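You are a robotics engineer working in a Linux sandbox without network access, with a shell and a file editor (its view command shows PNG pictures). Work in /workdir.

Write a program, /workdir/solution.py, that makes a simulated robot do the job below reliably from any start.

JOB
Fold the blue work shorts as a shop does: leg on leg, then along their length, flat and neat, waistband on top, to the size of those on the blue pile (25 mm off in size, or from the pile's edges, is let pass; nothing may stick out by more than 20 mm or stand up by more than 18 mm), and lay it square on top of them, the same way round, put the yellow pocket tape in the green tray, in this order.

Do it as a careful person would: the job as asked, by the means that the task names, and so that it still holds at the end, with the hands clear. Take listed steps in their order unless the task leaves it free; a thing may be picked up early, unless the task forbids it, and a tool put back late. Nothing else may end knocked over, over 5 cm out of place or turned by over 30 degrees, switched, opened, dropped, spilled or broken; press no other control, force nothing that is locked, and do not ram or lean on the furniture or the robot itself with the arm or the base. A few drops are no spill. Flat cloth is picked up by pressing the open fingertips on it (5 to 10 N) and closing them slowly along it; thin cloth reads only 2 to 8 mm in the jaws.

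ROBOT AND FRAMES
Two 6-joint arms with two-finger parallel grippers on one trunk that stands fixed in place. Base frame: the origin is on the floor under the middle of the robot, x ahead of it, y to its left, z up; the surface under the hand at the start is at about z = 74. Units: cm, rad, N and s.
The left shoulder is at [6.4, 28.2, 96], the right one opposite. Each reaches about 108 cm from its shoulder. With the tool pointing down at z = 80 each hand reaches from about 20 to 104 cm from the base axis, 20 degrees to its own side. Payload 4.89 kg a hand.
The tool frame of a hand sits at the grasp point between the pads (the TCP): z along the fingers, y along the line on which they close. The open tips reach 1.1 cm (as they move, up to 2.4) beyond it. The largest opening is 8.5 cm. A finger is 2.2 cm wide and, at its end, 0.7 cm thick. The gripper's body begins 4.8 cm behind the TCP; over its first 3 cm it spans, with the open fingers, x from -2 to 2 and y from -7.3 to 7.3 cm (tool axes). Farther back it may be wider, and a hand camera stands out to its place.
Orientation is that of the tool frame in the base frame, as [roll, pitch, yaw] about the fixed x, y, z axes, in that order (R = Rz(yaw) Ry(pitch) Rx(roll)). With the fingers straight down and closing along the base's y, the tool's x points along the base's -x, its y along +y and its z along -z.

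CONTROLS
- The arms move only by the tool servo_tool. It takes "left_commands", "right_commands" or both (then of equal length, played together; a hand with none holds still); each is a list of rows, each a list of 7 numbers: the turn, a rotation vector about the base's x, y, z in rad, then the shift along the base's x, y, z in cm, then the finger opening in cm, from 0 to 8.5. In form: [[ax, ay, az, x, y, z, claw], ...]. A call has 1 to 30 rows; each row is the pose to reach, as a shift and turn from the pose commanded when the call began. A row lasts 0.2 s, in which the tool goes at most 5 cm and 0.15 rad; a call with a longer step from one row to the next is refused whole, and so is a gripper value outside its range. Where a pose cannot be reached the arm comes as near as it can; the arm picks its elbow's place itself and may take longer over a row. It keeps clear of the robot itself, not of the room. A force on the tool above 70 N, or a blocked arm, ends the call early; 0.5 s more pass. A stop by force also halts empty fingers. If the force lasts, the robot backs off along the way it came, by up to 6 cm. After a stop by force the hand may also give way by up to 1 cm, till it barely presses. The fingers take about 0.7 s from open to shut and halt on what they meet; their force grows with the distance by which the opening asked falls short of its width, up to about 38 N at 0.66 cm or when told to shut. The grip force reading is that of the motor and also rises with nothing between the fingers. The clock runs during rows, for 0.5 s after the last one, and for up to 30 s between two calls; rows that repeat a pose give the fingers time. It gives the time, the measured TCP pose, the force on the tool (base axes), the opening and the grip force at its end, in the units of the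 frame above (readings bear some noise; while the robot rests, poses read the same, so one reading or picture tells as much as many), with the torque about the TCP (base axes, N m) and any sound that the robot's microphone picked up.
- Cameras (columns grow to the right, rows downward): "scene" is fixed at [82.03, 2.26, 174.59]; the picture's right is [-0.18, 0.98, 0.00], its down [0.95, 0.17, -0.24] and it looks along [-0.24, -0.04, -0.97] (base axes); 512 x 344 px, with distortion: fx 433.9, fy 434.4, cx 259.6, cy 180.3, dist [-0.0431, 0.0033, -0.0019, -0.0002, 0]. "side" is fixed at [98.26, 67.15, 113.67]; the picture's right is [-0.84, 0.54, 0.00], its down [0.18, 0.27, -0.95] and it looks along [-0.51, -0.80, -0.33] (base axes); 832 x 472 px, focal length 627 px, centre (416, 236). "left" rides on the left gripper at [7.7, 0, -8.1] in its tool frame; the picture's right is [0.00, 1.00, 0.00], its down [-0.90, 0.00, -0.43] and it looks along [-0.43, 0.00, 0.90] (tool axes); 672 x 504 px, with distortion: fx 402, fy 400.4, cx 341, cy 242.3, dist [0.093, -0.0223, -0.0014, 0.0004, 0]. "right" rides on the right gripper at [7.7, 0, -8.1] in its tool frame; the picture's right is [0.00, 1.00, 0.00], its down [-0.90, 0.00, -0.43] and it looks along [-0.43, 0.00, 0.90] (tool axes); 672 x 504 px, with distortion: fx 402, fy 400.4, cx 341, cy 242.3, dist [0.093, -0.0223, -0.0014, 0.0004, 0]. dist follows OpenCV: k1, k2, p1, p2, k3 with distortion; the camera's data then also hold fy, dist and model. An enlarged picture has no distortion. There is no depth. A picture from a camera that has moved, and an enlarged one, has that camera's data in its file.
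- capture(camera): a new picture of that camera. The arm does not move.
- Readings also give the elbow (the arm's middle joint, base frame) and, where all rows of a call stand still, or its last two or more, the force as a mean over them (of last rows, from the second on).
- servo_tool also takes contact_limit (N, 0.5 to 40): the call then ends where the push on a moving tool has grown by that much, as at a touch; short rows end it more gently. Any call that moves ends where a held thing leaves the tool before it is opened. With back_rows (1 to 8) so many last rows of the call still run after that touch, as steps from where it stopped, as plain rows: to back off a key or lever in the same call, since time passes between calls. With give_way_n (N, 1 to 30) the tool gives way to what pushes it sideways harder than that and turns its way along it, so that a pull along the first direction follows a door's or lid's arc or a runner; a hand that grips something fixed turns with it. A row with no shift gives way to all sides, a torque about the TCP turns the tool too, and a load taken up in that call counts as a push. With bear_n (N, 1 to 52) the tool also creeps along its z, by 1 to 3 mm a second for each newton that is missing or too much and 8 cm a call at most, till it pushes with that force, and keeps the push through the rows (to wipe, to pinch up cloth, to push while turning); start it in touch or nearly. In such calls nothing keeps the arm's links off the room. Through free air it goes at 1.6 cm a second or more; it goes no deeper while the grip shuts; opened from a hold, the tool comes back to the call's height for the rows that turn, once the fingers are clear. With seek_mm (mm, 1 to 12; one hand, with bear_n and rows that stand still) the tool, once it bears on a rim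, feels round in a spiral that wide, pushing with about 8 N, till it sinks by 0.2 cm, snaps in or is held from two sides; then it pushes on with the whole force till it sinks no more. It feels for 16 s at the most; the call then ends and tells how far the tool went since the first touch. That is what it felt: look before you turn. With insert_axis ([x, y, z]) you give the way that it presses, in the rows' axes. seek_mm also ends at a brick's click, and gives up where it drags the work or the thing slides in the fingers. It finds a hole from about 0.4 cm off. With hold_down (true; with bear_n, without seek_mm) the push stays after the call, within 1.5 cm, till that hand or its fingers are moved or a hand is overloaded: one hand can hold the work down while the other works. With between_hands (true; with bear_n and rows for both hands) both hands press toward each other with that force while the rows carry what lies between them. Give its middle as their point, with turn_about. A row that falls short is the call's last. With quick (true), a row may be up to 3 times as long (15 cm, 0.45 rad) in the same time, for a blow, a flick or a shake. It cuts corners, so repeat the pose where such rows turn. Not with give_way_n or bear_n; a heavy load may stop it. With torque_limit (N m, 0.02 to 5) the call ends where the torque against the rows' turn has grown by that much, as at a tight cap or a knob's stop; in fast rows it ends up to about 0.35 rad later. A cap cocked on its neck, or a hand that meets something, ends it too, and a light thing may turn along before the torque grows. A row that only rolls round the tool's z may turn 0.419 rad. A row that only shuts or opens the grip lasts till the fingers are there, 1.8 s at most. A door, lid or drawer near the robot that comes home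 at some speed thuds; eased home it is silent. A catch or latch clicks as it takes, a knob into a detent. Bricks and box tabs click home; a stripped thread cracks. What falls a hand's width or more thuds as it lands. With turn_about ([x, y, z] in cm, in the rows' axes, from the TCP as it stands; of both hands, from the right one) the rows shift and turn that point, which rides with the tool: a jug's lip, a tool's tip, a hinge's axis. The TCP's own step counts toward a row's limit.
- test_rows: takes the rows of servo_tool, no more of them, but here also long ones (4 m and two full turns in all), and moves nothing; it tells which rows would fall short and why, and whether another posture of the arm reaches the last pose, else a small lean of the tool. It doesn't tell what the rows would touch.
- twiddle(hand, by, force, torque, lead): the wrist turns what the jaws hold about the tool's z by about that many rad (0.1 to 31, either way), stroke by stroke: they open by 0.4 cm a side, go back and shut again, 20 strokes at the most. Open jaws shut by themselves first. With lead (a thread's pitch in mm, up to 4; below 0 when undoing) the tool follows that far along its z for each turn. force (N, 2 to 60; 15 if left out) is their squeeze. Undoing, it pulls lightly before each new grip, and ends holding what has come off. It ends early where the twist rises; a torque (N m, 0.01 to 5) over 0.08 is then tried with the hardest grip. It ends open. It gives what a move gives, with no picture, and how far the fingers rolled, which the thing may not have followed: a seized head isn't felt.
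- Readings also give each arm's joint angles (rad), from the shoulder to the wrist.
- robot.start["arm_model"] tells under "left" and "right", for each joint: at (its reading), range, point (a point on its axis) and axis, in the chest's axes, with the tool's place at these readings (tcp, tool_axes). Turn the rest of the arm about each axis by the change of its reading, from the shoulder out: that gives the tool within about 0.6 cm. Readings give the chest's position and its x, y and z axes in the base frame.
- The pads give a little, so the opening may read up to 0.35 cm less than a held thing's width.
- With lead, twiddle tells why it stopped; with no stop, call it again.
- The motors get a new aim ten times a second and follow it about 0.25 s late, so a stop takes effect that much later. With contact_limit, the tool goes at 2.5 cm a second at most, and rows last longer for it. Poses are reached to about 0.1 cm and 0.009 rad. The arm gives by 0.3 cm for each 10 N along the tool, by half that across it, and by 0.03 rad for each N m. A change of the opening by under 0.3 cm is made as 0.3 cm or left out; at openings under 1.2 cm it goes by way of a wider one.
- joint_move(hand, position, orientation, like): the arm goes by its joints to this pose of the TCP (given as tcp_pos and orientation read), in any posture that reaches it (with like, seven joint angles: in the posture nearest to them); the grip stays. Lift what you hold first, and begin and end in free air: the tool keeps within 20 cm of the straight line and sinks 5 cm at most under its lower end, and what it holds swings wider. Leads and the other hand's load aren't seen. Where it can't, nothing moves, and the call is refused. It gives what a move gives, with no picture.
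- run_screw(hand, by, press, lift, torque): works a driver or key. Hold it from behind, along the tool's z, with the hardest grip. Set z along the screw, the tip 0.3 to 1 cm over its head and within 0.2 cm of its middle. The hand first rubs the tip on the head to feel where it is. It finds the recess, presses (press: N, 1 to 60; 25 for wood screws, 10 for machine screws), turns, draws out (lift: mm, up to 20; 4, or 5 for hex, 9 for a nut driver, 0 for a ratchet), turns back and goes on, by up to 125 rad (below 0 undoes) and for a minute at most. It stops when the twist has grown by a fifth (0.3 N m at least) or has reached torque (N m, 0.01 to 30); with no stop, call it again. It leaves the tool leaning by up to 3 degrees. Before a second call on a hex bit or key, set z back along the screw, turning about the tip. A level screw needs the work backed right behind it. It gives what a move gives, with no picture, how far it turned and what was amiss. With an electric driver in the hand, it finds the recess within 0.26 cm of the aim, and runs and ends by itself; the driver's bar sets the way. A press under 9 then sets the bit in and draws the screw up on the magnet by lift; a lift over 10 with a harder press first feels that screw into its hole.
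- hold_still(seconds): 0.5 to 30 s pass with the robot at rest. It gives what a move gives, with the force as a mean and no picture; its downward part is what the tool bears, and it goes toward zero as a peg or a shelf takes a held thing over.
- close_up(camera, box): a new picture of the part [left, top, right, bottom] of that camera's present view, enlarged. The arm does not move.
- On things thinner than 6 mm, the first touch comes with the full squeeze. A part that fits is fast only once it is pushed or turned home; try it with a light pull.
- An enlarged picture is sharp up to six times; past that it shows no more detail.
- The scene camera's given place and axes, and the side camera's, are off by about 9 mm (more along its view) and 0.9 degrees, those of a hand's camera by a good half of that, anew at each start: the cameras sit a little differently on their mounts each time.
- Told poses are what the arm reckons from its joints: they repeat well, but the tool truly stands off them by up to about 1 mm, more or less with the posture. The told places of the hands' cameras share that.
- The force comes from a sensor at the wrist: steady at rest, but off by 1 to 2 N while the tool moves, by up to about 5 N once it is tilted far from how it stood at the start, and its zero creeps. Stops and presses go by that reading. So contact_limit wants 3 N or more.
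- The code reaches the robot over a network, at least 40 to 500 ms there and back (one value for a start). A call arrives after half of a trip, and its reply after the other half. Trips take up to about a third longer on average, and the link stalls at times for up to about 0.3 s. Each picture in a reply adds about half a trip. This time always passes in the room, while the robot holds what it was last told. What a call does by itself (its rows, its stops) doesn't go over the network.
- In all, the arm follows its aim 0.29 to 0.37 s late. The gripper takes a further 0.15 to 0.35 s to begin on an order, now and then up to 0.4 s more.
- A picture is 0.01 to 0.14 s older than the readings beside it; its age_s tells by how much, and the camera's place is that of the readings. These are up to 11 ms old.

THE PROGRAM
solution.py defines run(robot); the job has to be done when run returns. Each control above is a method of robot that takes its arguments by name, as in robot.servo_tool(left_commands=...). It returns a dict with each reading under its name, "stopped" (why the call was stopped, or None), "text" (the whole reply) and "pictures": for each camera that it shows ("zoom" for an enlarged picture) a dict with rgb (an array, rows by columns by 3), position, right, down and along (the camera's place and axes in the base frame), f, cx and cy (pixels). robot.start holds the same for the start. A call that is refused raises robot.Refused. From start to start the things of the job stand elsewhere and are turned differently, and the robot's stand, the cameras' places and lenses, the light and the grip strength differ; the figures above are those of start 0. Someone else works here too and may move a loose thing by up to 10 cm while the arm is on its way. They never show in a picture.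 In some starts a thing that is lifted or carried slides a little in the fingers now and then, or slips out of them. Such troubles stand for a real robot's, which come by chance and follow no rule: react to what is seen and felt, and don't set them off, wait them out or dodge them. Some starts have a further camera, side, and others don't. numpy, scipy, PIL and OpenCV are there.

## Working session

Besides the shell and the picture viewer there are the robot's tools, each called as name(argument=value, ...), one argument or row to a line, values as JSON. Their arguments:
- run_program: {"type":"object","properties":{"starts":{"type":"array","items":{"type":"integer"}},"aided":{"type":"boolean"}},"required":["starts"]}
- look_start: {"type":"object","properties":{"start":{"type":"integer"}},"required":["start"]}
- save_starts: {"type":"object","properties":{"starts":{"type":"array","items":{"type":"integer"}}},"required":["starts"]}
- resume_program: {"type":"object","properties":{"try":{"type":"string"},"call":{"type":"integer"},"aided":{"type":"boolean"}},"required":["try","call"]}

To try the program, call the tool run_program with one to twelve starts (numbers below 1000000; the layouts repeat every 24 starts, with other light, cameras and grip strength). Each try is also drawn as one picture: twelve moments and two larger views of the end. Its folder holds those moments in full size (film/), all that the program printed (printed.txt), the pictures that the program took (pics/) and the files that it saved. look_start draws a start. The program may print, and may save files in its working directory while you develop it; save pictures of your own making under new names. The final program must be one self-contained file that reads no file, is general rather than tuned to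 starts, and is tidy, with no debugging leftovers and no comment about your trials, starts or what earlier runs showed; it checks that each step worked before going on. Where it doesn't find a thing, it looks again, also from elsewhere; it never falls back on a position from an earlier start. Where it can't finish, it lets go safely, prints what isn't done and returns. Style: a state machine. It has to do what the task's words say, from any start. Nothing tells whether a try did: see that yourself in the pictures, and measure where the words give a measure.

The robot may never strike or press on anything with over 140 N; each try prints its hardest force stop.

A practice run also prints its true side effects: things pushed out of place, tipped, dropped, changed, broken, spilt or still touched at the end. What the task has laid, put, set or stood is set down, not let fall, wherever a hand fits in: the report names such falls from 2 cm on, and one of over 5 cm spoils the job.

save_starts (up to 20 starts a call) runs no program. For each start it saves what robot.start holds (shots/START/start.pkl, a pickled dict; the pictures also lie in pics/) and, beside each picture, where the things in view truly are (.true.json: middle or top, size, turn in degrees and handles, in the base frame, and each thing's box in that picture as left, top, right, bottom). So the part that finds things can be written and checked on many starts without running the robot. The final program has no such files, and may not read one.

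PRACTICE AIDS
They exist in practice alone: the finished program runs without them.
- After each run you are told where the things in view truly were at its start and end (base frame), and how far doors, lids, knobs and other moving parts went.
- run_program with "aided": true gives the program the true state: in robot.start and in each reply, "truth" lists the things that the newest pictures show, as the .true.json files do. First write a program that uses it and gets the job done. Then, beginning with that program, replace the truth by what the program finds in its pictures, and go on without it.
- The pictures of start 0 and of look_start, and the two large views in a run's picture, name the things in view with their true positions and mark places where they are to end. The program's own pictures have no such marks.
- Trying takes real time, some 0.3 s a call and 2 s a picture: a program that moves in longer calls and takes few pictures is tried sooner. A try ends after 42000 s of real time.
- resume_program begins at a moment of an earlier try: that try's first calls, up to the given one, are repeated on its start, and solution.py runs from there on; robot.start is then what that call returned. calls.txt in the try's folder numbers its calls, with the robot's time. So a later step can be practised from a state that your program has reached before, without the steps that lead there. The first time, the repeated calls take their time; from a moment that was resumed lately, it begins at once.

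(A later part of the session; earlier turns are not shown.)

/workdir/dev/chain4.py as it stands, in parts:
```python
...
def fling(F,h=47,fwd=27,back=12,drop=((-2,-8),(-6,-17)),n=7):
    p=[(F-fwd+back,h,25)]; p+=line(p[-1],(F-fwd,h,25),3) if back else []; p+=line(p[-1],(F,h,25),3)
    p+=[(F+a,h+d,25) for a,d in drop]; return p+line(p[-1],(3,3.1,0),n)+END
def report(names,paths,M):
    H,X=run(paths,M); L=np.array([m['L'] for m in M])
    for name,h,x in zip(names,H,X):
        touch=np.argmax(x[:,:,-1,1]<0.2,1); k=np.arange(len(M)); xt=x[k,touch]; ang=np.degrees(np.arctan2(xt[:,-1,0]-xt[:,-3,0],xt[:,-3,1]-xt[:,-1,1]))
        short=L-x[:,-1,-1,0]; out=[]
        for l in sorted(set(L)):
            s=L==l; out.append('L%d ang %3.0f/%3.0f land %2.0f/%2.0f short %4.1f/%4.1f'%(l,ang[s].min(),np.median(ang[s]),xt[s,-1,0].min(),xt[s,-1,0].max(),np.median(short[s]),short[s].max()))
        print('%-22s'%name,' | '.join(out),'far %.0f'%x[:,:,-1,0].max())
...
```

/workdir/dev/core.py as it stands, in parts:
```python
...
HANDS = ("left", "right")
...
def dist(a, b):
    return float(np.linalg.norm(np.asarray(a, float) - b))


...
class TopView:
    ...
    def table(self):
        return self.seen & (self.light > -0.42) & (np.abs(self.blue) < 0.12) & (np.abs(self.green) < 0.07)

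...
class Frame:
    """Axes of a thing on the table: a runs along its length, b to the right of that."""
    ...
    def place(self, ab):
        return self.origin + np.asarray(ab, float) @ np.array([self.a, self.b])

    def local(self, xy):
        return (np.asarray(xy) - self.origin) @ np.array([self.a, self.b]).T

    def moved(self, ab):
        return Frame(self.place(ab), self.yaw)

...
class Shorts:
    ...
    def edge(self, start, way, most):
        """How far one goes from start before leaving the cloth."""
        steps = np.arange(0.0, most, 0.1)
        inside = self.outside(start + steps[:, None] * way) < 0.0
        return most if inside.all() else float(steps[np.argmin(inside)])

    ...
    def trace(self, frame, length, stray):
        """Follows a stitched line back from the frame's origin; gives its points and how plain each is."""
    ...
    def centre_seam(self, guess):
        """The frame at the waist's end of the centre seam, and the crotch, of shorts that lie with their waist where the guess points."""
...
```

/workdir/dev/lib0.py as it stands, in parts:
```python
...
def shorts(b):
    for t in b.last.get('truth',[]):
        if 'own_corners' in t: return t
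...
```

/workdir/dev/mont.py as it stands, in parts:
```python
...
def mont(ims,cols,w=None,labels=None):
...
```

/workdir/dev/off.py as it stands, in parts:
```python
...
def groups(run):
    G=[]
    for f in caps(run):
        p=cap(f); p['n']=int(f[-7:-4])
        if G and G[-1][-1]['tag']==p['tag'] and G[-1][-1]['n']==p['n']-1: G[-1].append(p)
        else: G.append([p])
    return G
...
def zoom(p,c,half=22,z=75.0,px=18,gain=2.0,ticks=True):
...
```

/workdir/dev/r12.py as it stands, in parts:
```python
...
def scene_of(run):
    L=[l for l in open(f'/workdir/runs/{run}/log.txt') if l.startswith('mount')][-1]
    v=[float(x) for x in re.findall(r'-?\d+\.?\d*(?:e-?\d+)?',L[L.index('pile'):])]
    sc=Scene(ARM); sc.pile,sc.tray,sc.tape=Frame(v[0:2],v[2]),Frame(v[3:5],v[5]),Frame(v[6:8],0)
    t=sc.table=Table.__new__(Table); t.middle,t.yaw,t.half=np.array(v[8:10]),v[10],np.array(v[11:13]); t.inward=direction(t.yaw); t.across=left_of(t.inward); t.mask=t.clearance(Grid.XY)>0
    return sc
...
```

```bash
cd /workdir/dev; cat > chain6.py <<'E'
from chain4 import *
M=[dict(wn=wn,c=c,damp=d,drag=dr,mu=0.7,L=L,curl=cu) for L in (32,37,42,44) for (wn,c,d,dr),cu in itertools.product(((7,3.5,.3,0),(7,4.5,1,.005),(12,3.5,.6,0),(9,4,2,.005)),(0,-35))]
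P={'opt44':fling(42,51,28.5,17.5,((-9,-7.5),(-14.5,-18.5),(-15,-29.5),(-23,-33)),5),
   'mean':fling(42,51,28.5,17.5,((-4,-6.5),(-11,-17.5),(-12,-28.5),(-20,-34.5)),5),
   'simple':fling(42,51,28.5,17.5,((-5,-7),(-10,-18),(-15,-29)),7),
   'simple49':fling(42,49,27,16,((-5,-6),(-10,-16.5),(-15,-27)),7),
   'simple F36':fling(36,51,28.5,17.5,((-4,-7),(-8,-18),(-12,-29)),7),
   'mild':fling(42,50,24,14,((-5,-7),(-10,-18),(-15,-29)),7),
   'noback':fling(42,50,28.5,0,((-5,-7),(-10,-18),(-15,-29)),7),
   'early':fling(42,51,28.5,17.5,((-6,-9),(-12,-20),(-16,-29)),7),
   }
report(list(P),list(P.values()),M)
E
time python3 chain6.py
```

```text
opt44                  L32 ang -64/-29 land  8/35 short 13.6/27.2 | L37 ang   2/ 53 land 33/44 short  2.1/ 6.3 | L42 ang  24/ 76 land 43/50 short  0.2/ 0.2 | L44 ang  19/ 62 land 46/54 short  0.2/ 0.2 far 65
mean                   L32 ang -75/-25 land 13/38 short  8.0/20.6 | L37 ang  -5/ 33 land 38/45 short  0.2/ 0.6 | L42 ang  15/ 53 land 47/53 short  0.2/ 0.2 | L44 ang   6/ 68 land 50/56 short  0.2/ 0.2 far 66
simple                 L32 ang -73/-33 land 15/38 short  6.6/21.4 | L37 ang  -4/ 40 land 38/47 short  0.2/ 1.0 | L42 ang  18/ 66 land 46/53 short  0.2/ 0.2 | L44 ang   8/ 43 land 50/59 short  0.2/ 0.2 far 66
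simple49               L32 ang -54/-24 land 20/38 short  3.8/20.0 | L37 ang   6/ 65 land 39/47 short  0.2/ 0.5 | L42 ang  11/ 51 land 47/56 short  0.2/ 0.2 | L44 ang -13/ 46 land 48/59 short  0.2/ 8.4 far 64
simple F36             L32 ang -73/-34 land 11/34 short 10.0/23.9 | L37 ang  -4/ 43 land 34/42 short  0.9/ 6.2 | L42 ang  12/ 69 land 43/48 short  0.2/ 2.1 | L44 ang   2/ 37 land 44/54 short  0.2/ 8.4 far 60
mild                   L32 ang -58/-18 land 20/40 short  1.8/16.0 | L37 ang  -6/ 63 land 40/47 short  0.2/ 0.3 | L42 ang   8/ 48 land 49/55 short  0.2/ 0.2 | L44 ang  -5/ 31 land 47/58 short  0.2/ 8.4 far 62
noback                 L32 ang -34/  2 land 28/40 short  0.3/ 9.7 | L37 ang -12/ 47 land 41/48 short  0.2/ 0.3 | L42 ang   3/ 38 land 48/55 short  0.2/ 0.2 | L44 ang  -7/ 36 land 46/58 short  0.2/ 8.4 far 59
early                  L32 ang -57/-24 land 13/38 short  6.4/22.0 | L37 ang  23/ 80 land 36/47 short  0.3/ 3.5 | L42 ang  15/ 55 land 44/55 short  0.2/ 0.2 | L44 ang  -2/ 47 land 48/58 short  0.2/ 8.4 far 65
real	0m14.187s
user	0m13.117s
sys	0m0.347s
```

```bash
cd /workdir/dev; cat s8.py; cat all.sh; cat mock.py
```

```text
"""seam finder on tents"""
from r12 import *
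def tents(runs,sl=slice(2,4)):
    ims=[]
    for r in runs:
        sc=scene_of(r)
        for g in [g for g in groups(r) if g[0]['tag']=='INSPECT'][sl]:
            ps=[p for p in g if p['camera'] in HANDS]; sh=sc.shorts(ps)
            if not sh: continue
            seam,c=sh.centre_seam(Frame((0,0),sc.table.yaw)); print(r,g[0]['n'],seam.origin,'%.0f'%seam.yaw,c,'%.1f'%dist(seam.origin,c),sh.widths(seam).ravel())
            m=sh.middle; k=7; im=zoom(ps,m,(27,35),74.7,k,2.5); px=lambda p:(int((m[1]+35-p[1])*k),int((m[0]+27-p[0])*k))
            for q in (seam.origin,c): cv2.circle(im,px(q),5,(255,0,255),1)
            for q in seam.place([(-1.7,0),(3.2-dist(seam.origin,c),0)]): cv2.drawMarker(im,px(q),(255,0,255),1,7)
            cv2.putText(im,'%s #%d'%(r[4:],g[0]['n']),(30,im.shape[0]-8),0,0.5,(0,255,255),1); ims.append(im)
    return ims
if __name__=='__main__':
    cv2.imwrite('/tmp/a.png',mont(tents(sys.argv[1].split(','),eval(sys.argv[2]) if len(sys.argv)>2 else slice(2,4)),4,490))
cd /workdir/dev; sh mk.sh ${3:-e14.py}
(python3 ideal.py $1 > /tmp/m1.txt 2>&1 &  python3 ideal.py $2 > /tmp/m2.txt 2>&1; wait); cat /tmp/m1.txt /tmp/m2.txt | grep -v '^STACK [0-9]\|^FLING [0-9]\|^doubled' | uniq -c | sed 's/^ *1 //; s/SURVEY CALIBRATE[ PARK_TAPE]* INSPECT LIFT_HEAP TAKE_TAIL SPREAD INSPECT/../; s/LEG_ON_LEG LAY_DOUBLED CHECK_LEGS FOLD FLING STACK CHECK_STACK STOW_TAPE CHECK_TAPE/OK/' | cut -c1-520
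"""kinematic robot + crude one-layer cloth, to catch bugs offline"""
import sys,os,pickle,json,importlib.util,copy
sys.path.insert(0,'/workdir/dev')
import numpy as np, cv2
from scipy.spatial import Delaunay
from scipy.spatial.transform import Rotation
import core as C
from t2 import truth as shot_truth
HALF=[(0,18.8),(4,19),(27,27.2),(46.5,29.7),(46.5,5.5),(28.7,0)]
PILES={0:(84.8,-33.2,6.5),1:(87.7,-42.8,-9.5),2:(94.4,-22.3,16.4),4:(86,-24,0),14:(92,-23,-10),16:(86,-39,5),18:(85,-24,-5),20:(90,-25,5)}
class Refused(Exception): pass
class Cloth:
    def __init__(s,centre,rng):
        poly=np.array(HALF+[(a,-b) for a,b in HALF[-2::-1]],np.float32)
        rim=C.along_outline(poly,3.6); g=np.array([(a,b) for a in np.arange(3,54,3.5) for b in np.arange(-31.5,32,3.5) if cv2.pointPolygonTest(poly,(float(a),float(b)),True)>2])
        s.uv=np.vstack([rim,g]); T=Delaunay(s.uv).simplices
        s.T=np.array([t for t in T if cv2.pointPolygonTest(poly,tuple(map(float,s.uv[t].mean(0))),True)>0.2])
        E=np.unique(np.sort(np.vstack([s.T[:,[0,1]],s.T[:,[1,2]],s.T[:,[0,2]]]),1),axis=0); s.E=E
        n=len(s.uv); s.L=np.linalg.norm(s.uv[E[:,0]]-s.uv[E[:,1]],axis=1)
        from scipy.sparse import coo_matrix, csgraph
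        d=np.linalg.norm(s.uv[:,None]-s.uv,axis=2); mid=(s.uv[:,None]+s.uv)/2
        ok=(d<11)&~((mid[...,0]>29)&(s.uv[:,None,1]*s.uv[None,:,1]<0)); s.geo=csgraph.shortest_path(np.where(ok,d,0))
        s.B=np.argwhere(np.triu(ok&(d>5.5)&(d<7.6))); s.LB=d[s.B[:,0],s.B[:,1]]
        mk=lambda E:coo_matrix((np.r_[np.ones(len(E)),-np.ones(len(E))],(np.r_[E[:,0],E[:,1]],np.r_[np.arange(len(E)),np.arange(len(E))])),(n,len(E))).tocsr()
        s.M=mk(E); s.MB=mk(s.B); s.MT=s.M.T.tocsr(); s.MBT=s.MB.T.tocsr()
        s.own=[np.argmin(np.linalg.norm(s.uv-p,axis=1)) for p in ((46.5,30),(46.5,-30),(0,-18.8),(0,18.8),(0,0))]
        D=Delaunay(s.uv); s.lines=[]
        for q in (np.linspace((4,-18.5),(4,18.5),20),np.linspace((4,0),(28.3,0),14)):
            k=D.find_simplex(q); w=np.einsum('nij,nj->ni',D.transform[k,:2],q-D.transform[k,2]); s.lines.append((D.simplices[k],np.c_[w,1-w.sum(1)]))
        x=s.uv.copy(); z=np.zeros(n)
        for nrm,off in (((0.35,-0.94),16),((-0.9,-0.43),-16),((0.1,1.0),21),((1,-0.2),44)):
            nrm=C.unit(nrm); dd=x@nrm-off; x=x-2*np.maximum(dd,0)[:,None]*nrm
        x=(x-(x.min(0)+x.max(0))/2)@C.turn(C.UP,180+rng.uniform(-30,30))[:2,:2].T+centre
        s.x=np.c_[x,np.full(n,74.3)]; s.v=np.zeros((n,3)); s.pins={}; s.awake=0
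    def step(s,floor,pins,dt=0.0125):
        s.v[:,2]-=981*dt; s.v*=0.985; p=s.x+s.v*dt; fl=floor(s.x); touch=(p[:,2]<fl)&(s.x[:,2]>fl-4)
        p[touch,:2]=s.x[touch,:2]
        for it in range(8):
            d=s.MT@p; l=np.sqrt((d*d).sum(1))+1e-9; p-=s.M@(d*(0.27*(l-s.L)/l)[:,None])
            if it%4==0: d=s.MBT@p; l=np.sqrt((d*d).sum(1))+1e-9; p-=s.MB@(d*(0.006*(l-s.LB)/l)[:,None])
            for i,q in pins:
                p[i]=q; 
                if it%4==3:
                    d=p-q; l=np.sqrt((d*d).sum(1))+1e-9; p-=d*(np.maximum(l-s.geo[i],0)/l)[:,None]
            p[touch,2]=np.maximum(p[touch,2],fl[touch])
        d=p[touch,:2]-s.x[touch,:2]; l=np.linalg.norm(d,axis=1,keepdims=True)+1e-9; p[touch,:2]=s.x[touch,:2]+d*np.maximum(l-0.06,0)/l
        s.v=(p-s.x)/dt; s.v[touch]*=0.3; s.x=p
class Mock:
    Refused=Refused
    def __init__(s,n,variant=None,slips=()):
        s.variant=variant; s.layout=n; s.start=st=pickle.load(open(f'/workdir/shots/{n}/start.pkl','rb')); th=shot_truth(n); s.t=0; s.slips=list(slips); s.calls=0
        tr=th.get('green tray',{'centre':[42.1,-15.2],'yaw':-135}); s.tray=C.Frame(tr['centre'][:2],tr['yaw']+90)
        p=th.get('pile'); c=(*p['centre'][:2],p['yaw']+90) if p else PILES[n]; s.pile=C.Frame(C.Frame(c[:2],c[2]).place(-C.PILE_SIZE/2),c[2]); s.warn=[]
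        s.tape=np.array(th['yellow pocket tape']['centre']); s.cloth=Cloth(np.array(th['blue work shorts']['centre'][:2]),np.random.default_rng(n))
        s.table=s.tray.place([(-8.5,24.5),(53,24.5),(53,-85.5),(-8.5,-85.5)])
        s.floor=np.where(C.Grid.fill(s.pile.place(C.PILE_OUTLINE)),77.5,np.where(C.Grid.fill(s.table),74.3,0.0))
        s.arm={h:C.Arm(st,h) for h in C.HANDS}; s.P={h:np.array(st[h+'_tcp_pos']) for h in C.HANDS}
        s.R={h:Rotation.from_euler('xyz',st[h+'_orientation']).as_matrix() for h in C.HANDS}; s.G={h:8.5 for h in C.HANDS}; s.held={}; s.cam=copy.deepcopy(st['pictures']); s.warn=[]
        st['truth']=s.truth(); s.film=[]
    def truth(s):
        x=s.cloth.x; o=np.round(x[s.cloth.own],1).tolist()
        return [dict(name='blue work shorts',centre=[0,0,0],own_corners=o[:4],neck=o[4],top_z=round(x[:,2].max(),1),lies_open=0)]
    def reply(s,stopped=None):
        r=dict(time=s.t,stopped=stopped,text='',truth=s.truth(),pictures={})
        for h in C.HANDS:
            k=s.held.get(h); r.update({h+'_tcp_pos':s.P[h].tolist(),h+'_orientation':Rotation.from_matrix(s.R[h]).as_euler('xyz').tolist(),h+'_wrist_force':[0,0,0],h+'_finger_force':0,
               h+'_opening':s.G[h] if k is None else 5.1 if k=='tape' else 0.48*k[1]})
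        return r
    def hold_still(s,seconds): s.t+=seconds+0.5; return s.reply()
    def servo_tool(s,quick=False,contact_limit=None,bear_n=None,**kw):
        s.calls+=1; rows={h:np.array(kw[h+'_commands']) for h in C.HANDS if h+'_commands' in kw}; base={h:(s.P[h].copy(),s.R[h].copy()) for h in rows}; n=len(next(iter(rows.values()))); s.t+=1.1
        for r in rows.values():
            d=np.diff(np.vstack([np.zeros(7),r]),axis=0); k=3 if quick else 1
            if len(r)!=n or n>30 or np.linalg.norm(d[:,3:6],axis=1).max()>5*k or np.linalg.norm(d[:,:3],axis=1).max()>0.15*k+0.01 or r[:,6].min()<0 or r[:,6].max()>8.5 or np.isnan(r).any(): raise Refused('bad rows %.2f %.2f'%(np.linalg.norm(d[:,3:6],axis=1).max(),np.linalg.norm(d[:,:3],axis=1).max()))
        for i in range(n):
            old={h:s.P[h]+1.8*s.R[h][:,2] for h in C.HANDS}; dt=0.2
            for h,r in rows.items():
                p=base[h][0]+r[i,3:6]; R=Rotation.from_rotvec(r[i,:3]).as_matrix()@base[h][1]
                if contact_limit: dt=max(dt,C.dist(p,s.P[h])/2.5)
                if not s.arm[h].reaches(p,R,0.0): s.warn.append(f'call {s.calls} row {i} {h} unreachable {p.round(0)}')
                ax=s.arm[h].wrist(p,R)[2]
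                if ax@R[:,0]>0.98: s.warn.append(f'call {s.calls} row {i} {h} joint6')
                low=min((p+R@q)[2] for q in ([0,7.3,-4.8],[0,-7.3,-4.8],[10,0,-8.1]))
                if low<75: s.warn.append(f'call {s.calls} row {i} {h} body low {low:.1f}')
                was=s.G[h]; s.P[h],s.R[h],s.G[h]=p,R,r[i,6]; tip=p+1.8*R[:,2]
                if h in s.held and s.G[h]>(5.2 if s.held[h]=='tape' else 1.5):
                    if s.held[h]=='tape': s.tape[2]=75.4
                    del s.held[h]
                elif h not in s.held and s.G[h]<4.6 and C.dist(s.tape[:2],p[:2])<1.5 and p[2]<78: s.held[h]='tape'
                elif h not in s.held and s.G[h]<0.1<was and bear_n:
                    d=np.linalg.norm(s.cloth.x-tip,axis=1); idx=[]
                    for j in np.argsort(d):
                        if d[j]<2.8 and all(s.cloth.geo[j,q]>9 for q in idx): idx.append(j)
                    if idx: s.held[h]=(idx,len(idx))
                if s.held.get(h)=='tape': s.tape=p-[0,0,1.1]
            a,b=(s.arm[h].spheres(s.P[h],s.R[h]) for h in C.HANDS); gap=(np.linalg.norm(a[:,None,:3]-b[:,:3],axis=2)-a[:,None,3]-b[:,3]).min()
            if gap<-3.5: s.warn.append(f'call {s.calls} row {i} gap {gap:.1f}')
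            hc=[h for h in s.held if s.held[h]!='tape']; s.cloth.awake=6 if hc else s.cloth.awake-1; s.t+=dt
            if s.cloth.awake>0:
                for u in np.arange(1,17)/16:
                    s.cloth.step(lambda x:C.Grid.read(s.floor,x[:,:2]),[(j,old[h]+u*(s.P[h]+1.8*s.R[h][:,2]-old[h])) for h in hc for j in s.held[h][0]])
            if s.slips and s.t>s.slips[0] and s.held:
                s.slips.pop(0); h=list(s.held)[-1]
                if s.held.pop(h)=='tape': s.tape[2]=75.4
                for _ in range(80): s.cloth.step(lambda x:C.Grid.read(s.floor,x[:,:2]),[(j,s.P[k]) for k in s.held if s.held[k]!='tape' for j in s.held[k][0]])
                return s.reply('a held thing left the tool')
            if len(hc)==2:
                over=C.dist(s.P['left'],s.P['right'])-min(s.cloth.geo[a,b] for a in s.held['left'][0] for b in s.held['right'][0])
                if contact_limit and over>-1: return s.reply('the force on the tool changed by as much as was asked')
                if over>2.5: s.warn.append(f'call {s.calls} row {i} overstretch {over:.1f}')
        return s.reply()
    def capture(s,camera):
        if camera not in s.cam: raise Refused('no such camera')
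        s.calls+=1; s.t+=0.35; p=dict(s.cam[camera])
        if camera in C.HANDS:
            R=s.R[camera]; p.update(position=s.P[camera]+R@[7.7,0,-8.1],right=R@[0,1,0],down=R@C.unit([-.9,0,-.43]),along=R@C.unit([-.43,0,.9]))
        im=np.zeros_like(p['rgb'])+np.uint8([95,95,100])
        def fill(pts,col):
            px,d=C.project(p,pts)
            if d.min()>3 and np.abs(px).max()<1500: cv2.fillPoly(im,[np.int32(px*8)],col,shift=3)
        flat=lambda q,z:np.c_[q,np.full(len(q),z)]
        for a in np.arange(-8.5,53,6.15):
            for b in np.arange(-85.5,24,5.5): fill(flat(s.tray.place([(a,b),(a+6.15,b),(a+6.15,b+5.5),(a,b+5.5)]),74),(205,192,180))
        fill(flat(s.pile.place(C.along_outline(C.PILE_OUTLINE,3)),76.8),(70,76,92)); fill(flat(s.tray.place([(-4.2,-7),(4.2,-7),(4.2,7),(-4.2,7)]),76),(30,110,45))
        ring=np.array([C.direction(a) for a in range(0,360,30)]); fill(flat(s.tape[:2]+2.5*ring,s.tape[2]+1.2),(215,160,20)); fill(flat(s.tape[:2]+1.3*ring,s.tape[2]+1.2),(35,35,38))
        for t in s.cloth.T[np.argsort(s.cloth.x[s.cloth.T,2].mean(1))]: fill(s.cloth.x[t],(70,76,92))
        for idx,w in s.cloth.lines:
            px,d=C.project(p,(s.cloth.x[idx]*w[...,None]).sum(1))
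            if d.min()>3 and np.abs(px).max()<1500: cv2.polylines(im,[np.int32(px*8)],False,(52,57,70),2,cv2.LINE_AA,3)
        p['rgb']=im; r=s.reply(); r['pictures']={camera:p}
        if camera in C.HANDS: s.film.append(im[::-1,::-1,::-1])
        return r
if __name__=='__main__':
    from mont import mont
    for n in map(int,sys.argv[1].split(',')):
        d=f'/tmp/mock/{n}'; os.makedirs(d,exist_ok=True); os.chdir(d); os.system('rm -f *')
        spec=importlib.util.spec_from_file_location('sol','/workdir/solution.py'); sol=importlib.util.module_from_spec(spec); spec.loader.exec_module(sol)
        m=Mock(n,tuple(sys.argv[2].split(',')) if len(sys.argv)>2 and sys.argv[2]!='-' else None,[float(x) for x in sys.argv[3].split(',')] if len(sys.argv)>3 else ()); sol.run(m)
        print('start',n,'t %.0f'%m.t,'warnings',len(m.warn),m.warn[::max(1,len(m.warn)//5)][:6])
        if m.film: cv2.imwrite('film.png',mont([np.ascontiguousarray(f) for f in m.film[4:]],5,340))
```

```bash
cd /workdir/dev; cat > s11.py <<'E'
"""measures of tents"""
from r12 import *
ims=[]
for spec in sys.argv[1].split(','):
    r,ns=spec.split(':'); r=r.replace('_','_start'); sc=scene_of(r)
    for g in groups(r):
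        if g[0]['tag']!='INSPECT' or str(g[0]['n']) not in ns.split('+'): continue
        ps=[p for p in g if p['camera'] in HANDS]; sh=sc.shorts(ps)
        seam,c=sh.centre_seam(Frame((0,0),sc.table.yaw)); rise=dist(seam.origin,c)
        W=np.array([[8.0+sh.edge(seam.place((a,8.0*s)),s*seam.b,28.0)-w for a,w in ((-2.0,18.9),(-12,22.8),(-22,26.0))] for s in (-1,1)])
        pts,plain=sh.trace(seam.moved((-5.5,0)),20,4.0)
        band=Frame(seam.place((-4.5,-14.0)),seam.yaw+90); bp,bpl=sh.trace(band,28.0,3.5); ba=seam.local(bp)[:,0]
        top=[sh.edge(seam.place((-10,b)),seam.a,20)-10 for b in (-14,-7,7,14)]
        print(r[4:],g[0]['n'],'yaw %.0f rise %.1f'%(seam.yaw,rise),W.ravel(),'plain %.2f'%plain.mean(),'band %.1f %.2f'%(np.median(ba),bpl.mean()),'top',np.array(top))
        m=seam.place((-20,0)); k=8; im=zoom(ps,m,(26,36),74.7,k,2.5,False); px=lambda p:(int((m[1]+36-p[1])*k),int((m[0]+26-p[0])*k))
        for q in (seam.origin,c): cv2.circle(im,px(q),5,(255,0,255),1)
        for q in bp[::4]: cv2.circle(im,px(q),1,(0,0,255),1)
        cv2.putText(im,'%s #%d'%(r[4:],g[0]['n']),(30,im.shape[0]-8),0,0.5,(0,255,255),1); ims.append(im)
cv2.imwrite('/tmp/a.png',mont(ims,4,480))
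E
python3 s11.py 016_72:56+102,016_27:64+110,016_45:49+59,016_33:56+66,016_40:66+123+133,016_79:86,015_50:56,015_61:55,015_59:49,014_28:59
```

```text
start72 56 yaw -20 rise 24.5 [0.1 0.8 0.6 0.5 0.  0.4] plain 1.00 band -5.0 1.00 top [ 0.2  0.1 -0.4 -0.8]
start72 102 yaw -6 rise 26.7 [ 0.3  0.3 -0.3  0.  -0.2 -0.1] plain 0.98 band -5.5 1.00 top [-0.8 -0.4 -0.2 -0.4]
start27 64 yaw -12 rise 28.0 [-0.3  0.6  0.   0.2  0.5  0.3] plain 0.95 band -5.2 1.00 top [ 0.   0.  -0.5 -0.3]
start27 110 yaw -2 rise 25.2 [-0.9  1.7  0.7 -2.6  1.2  6.4] plain 0.80 band -4.0 0.99 top [ 0.9  0.7 -0.3 -1.5]
start45 49 yaw -12 rise 26.7 [-0.6  1.3  1.3 -1.   2.   2.5] plain 1.00 band -4.0 0.96 top [1.6 0.8 0.7 1.7]
start45 59 yaw -13 rise 26.0 [-8.9  1.2  1.4 -0.2  1.7  2.1] plain 0.96 band -3.0 0.70 top [-1.8 -1.5  1.9  2.2]
start33 56 yaw 12 rise 26.5 [-0.7  1.1  1.1 -2.5  0.8  0.4] plain 0.97 band -3.0 0.88 top [ 0.6  1.1  0.1 -0.2]
start33 66 yaw 22 rise 28.1 [ 0.7  1.1 -0.8 -1.3  0.6  0.9] plain 1.00 band -4.3 0.99 top [-0.4 -0.4 -0.4  1. ]
start40 66 yaw 4 rise 29.1 [ 0.5  1.3  1.7 -0.7  0.5  0.5] plain 0.95 band -6.0 1.00 top [-0.4 -0.3 -0.2  0.2]
start40 123 yaw -3 rise 26.2 [-5.5  0.8  0.1 -1.1  1.   1.4] plain 1.00 band -3.2 0.77 top [-2.3  0.1  1.1  0. ]
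start40 133 yaw 2 rise 26.4 [-4.3  1.1  0.5 -1.1  1.2  0.6] plain 1.00 band -3.5 0.88 top [-1.4  0.   0.5  0.5]
start79 86 yaw -46 rise 26.6 [ -1.3   1.1   1.  -10.9  -5.7  -6.8] plain 0.59 band -2.8 0.87 top [ 1.   0.9 -1.9 -4.2]
start50 56 yaw -27 rise 28.8 [ 0.5  0.9  1.4  0.   0.5 -3.2] plain 0.97 band -5.5 1.00 top [-0.4 -0.2 -0.3  0. ]
start61 55 yaw -10 rise 28.8 [ 0.2  0.9  1.3 -0.1 -0.4  3. ] plain 0.98 band -5.3 1.00 top [ 0.3  0.  -0.2 -0.5]
start59 49 yaw 4 rise 29.9 [-2.6  1.2  1.2 -5.2 -2.3 -1.5] plain 0.67 band -4.2 0.88 top [ 2.5  2.   0.3 -2.8]
start28 59 yaw 9 rise 28.9 [ 0.7  1.5  3.6 -1.4  0.   0.6] plain 0.98 band -5.2 0.97 top [0.1 0.1 0.  0.6]
```

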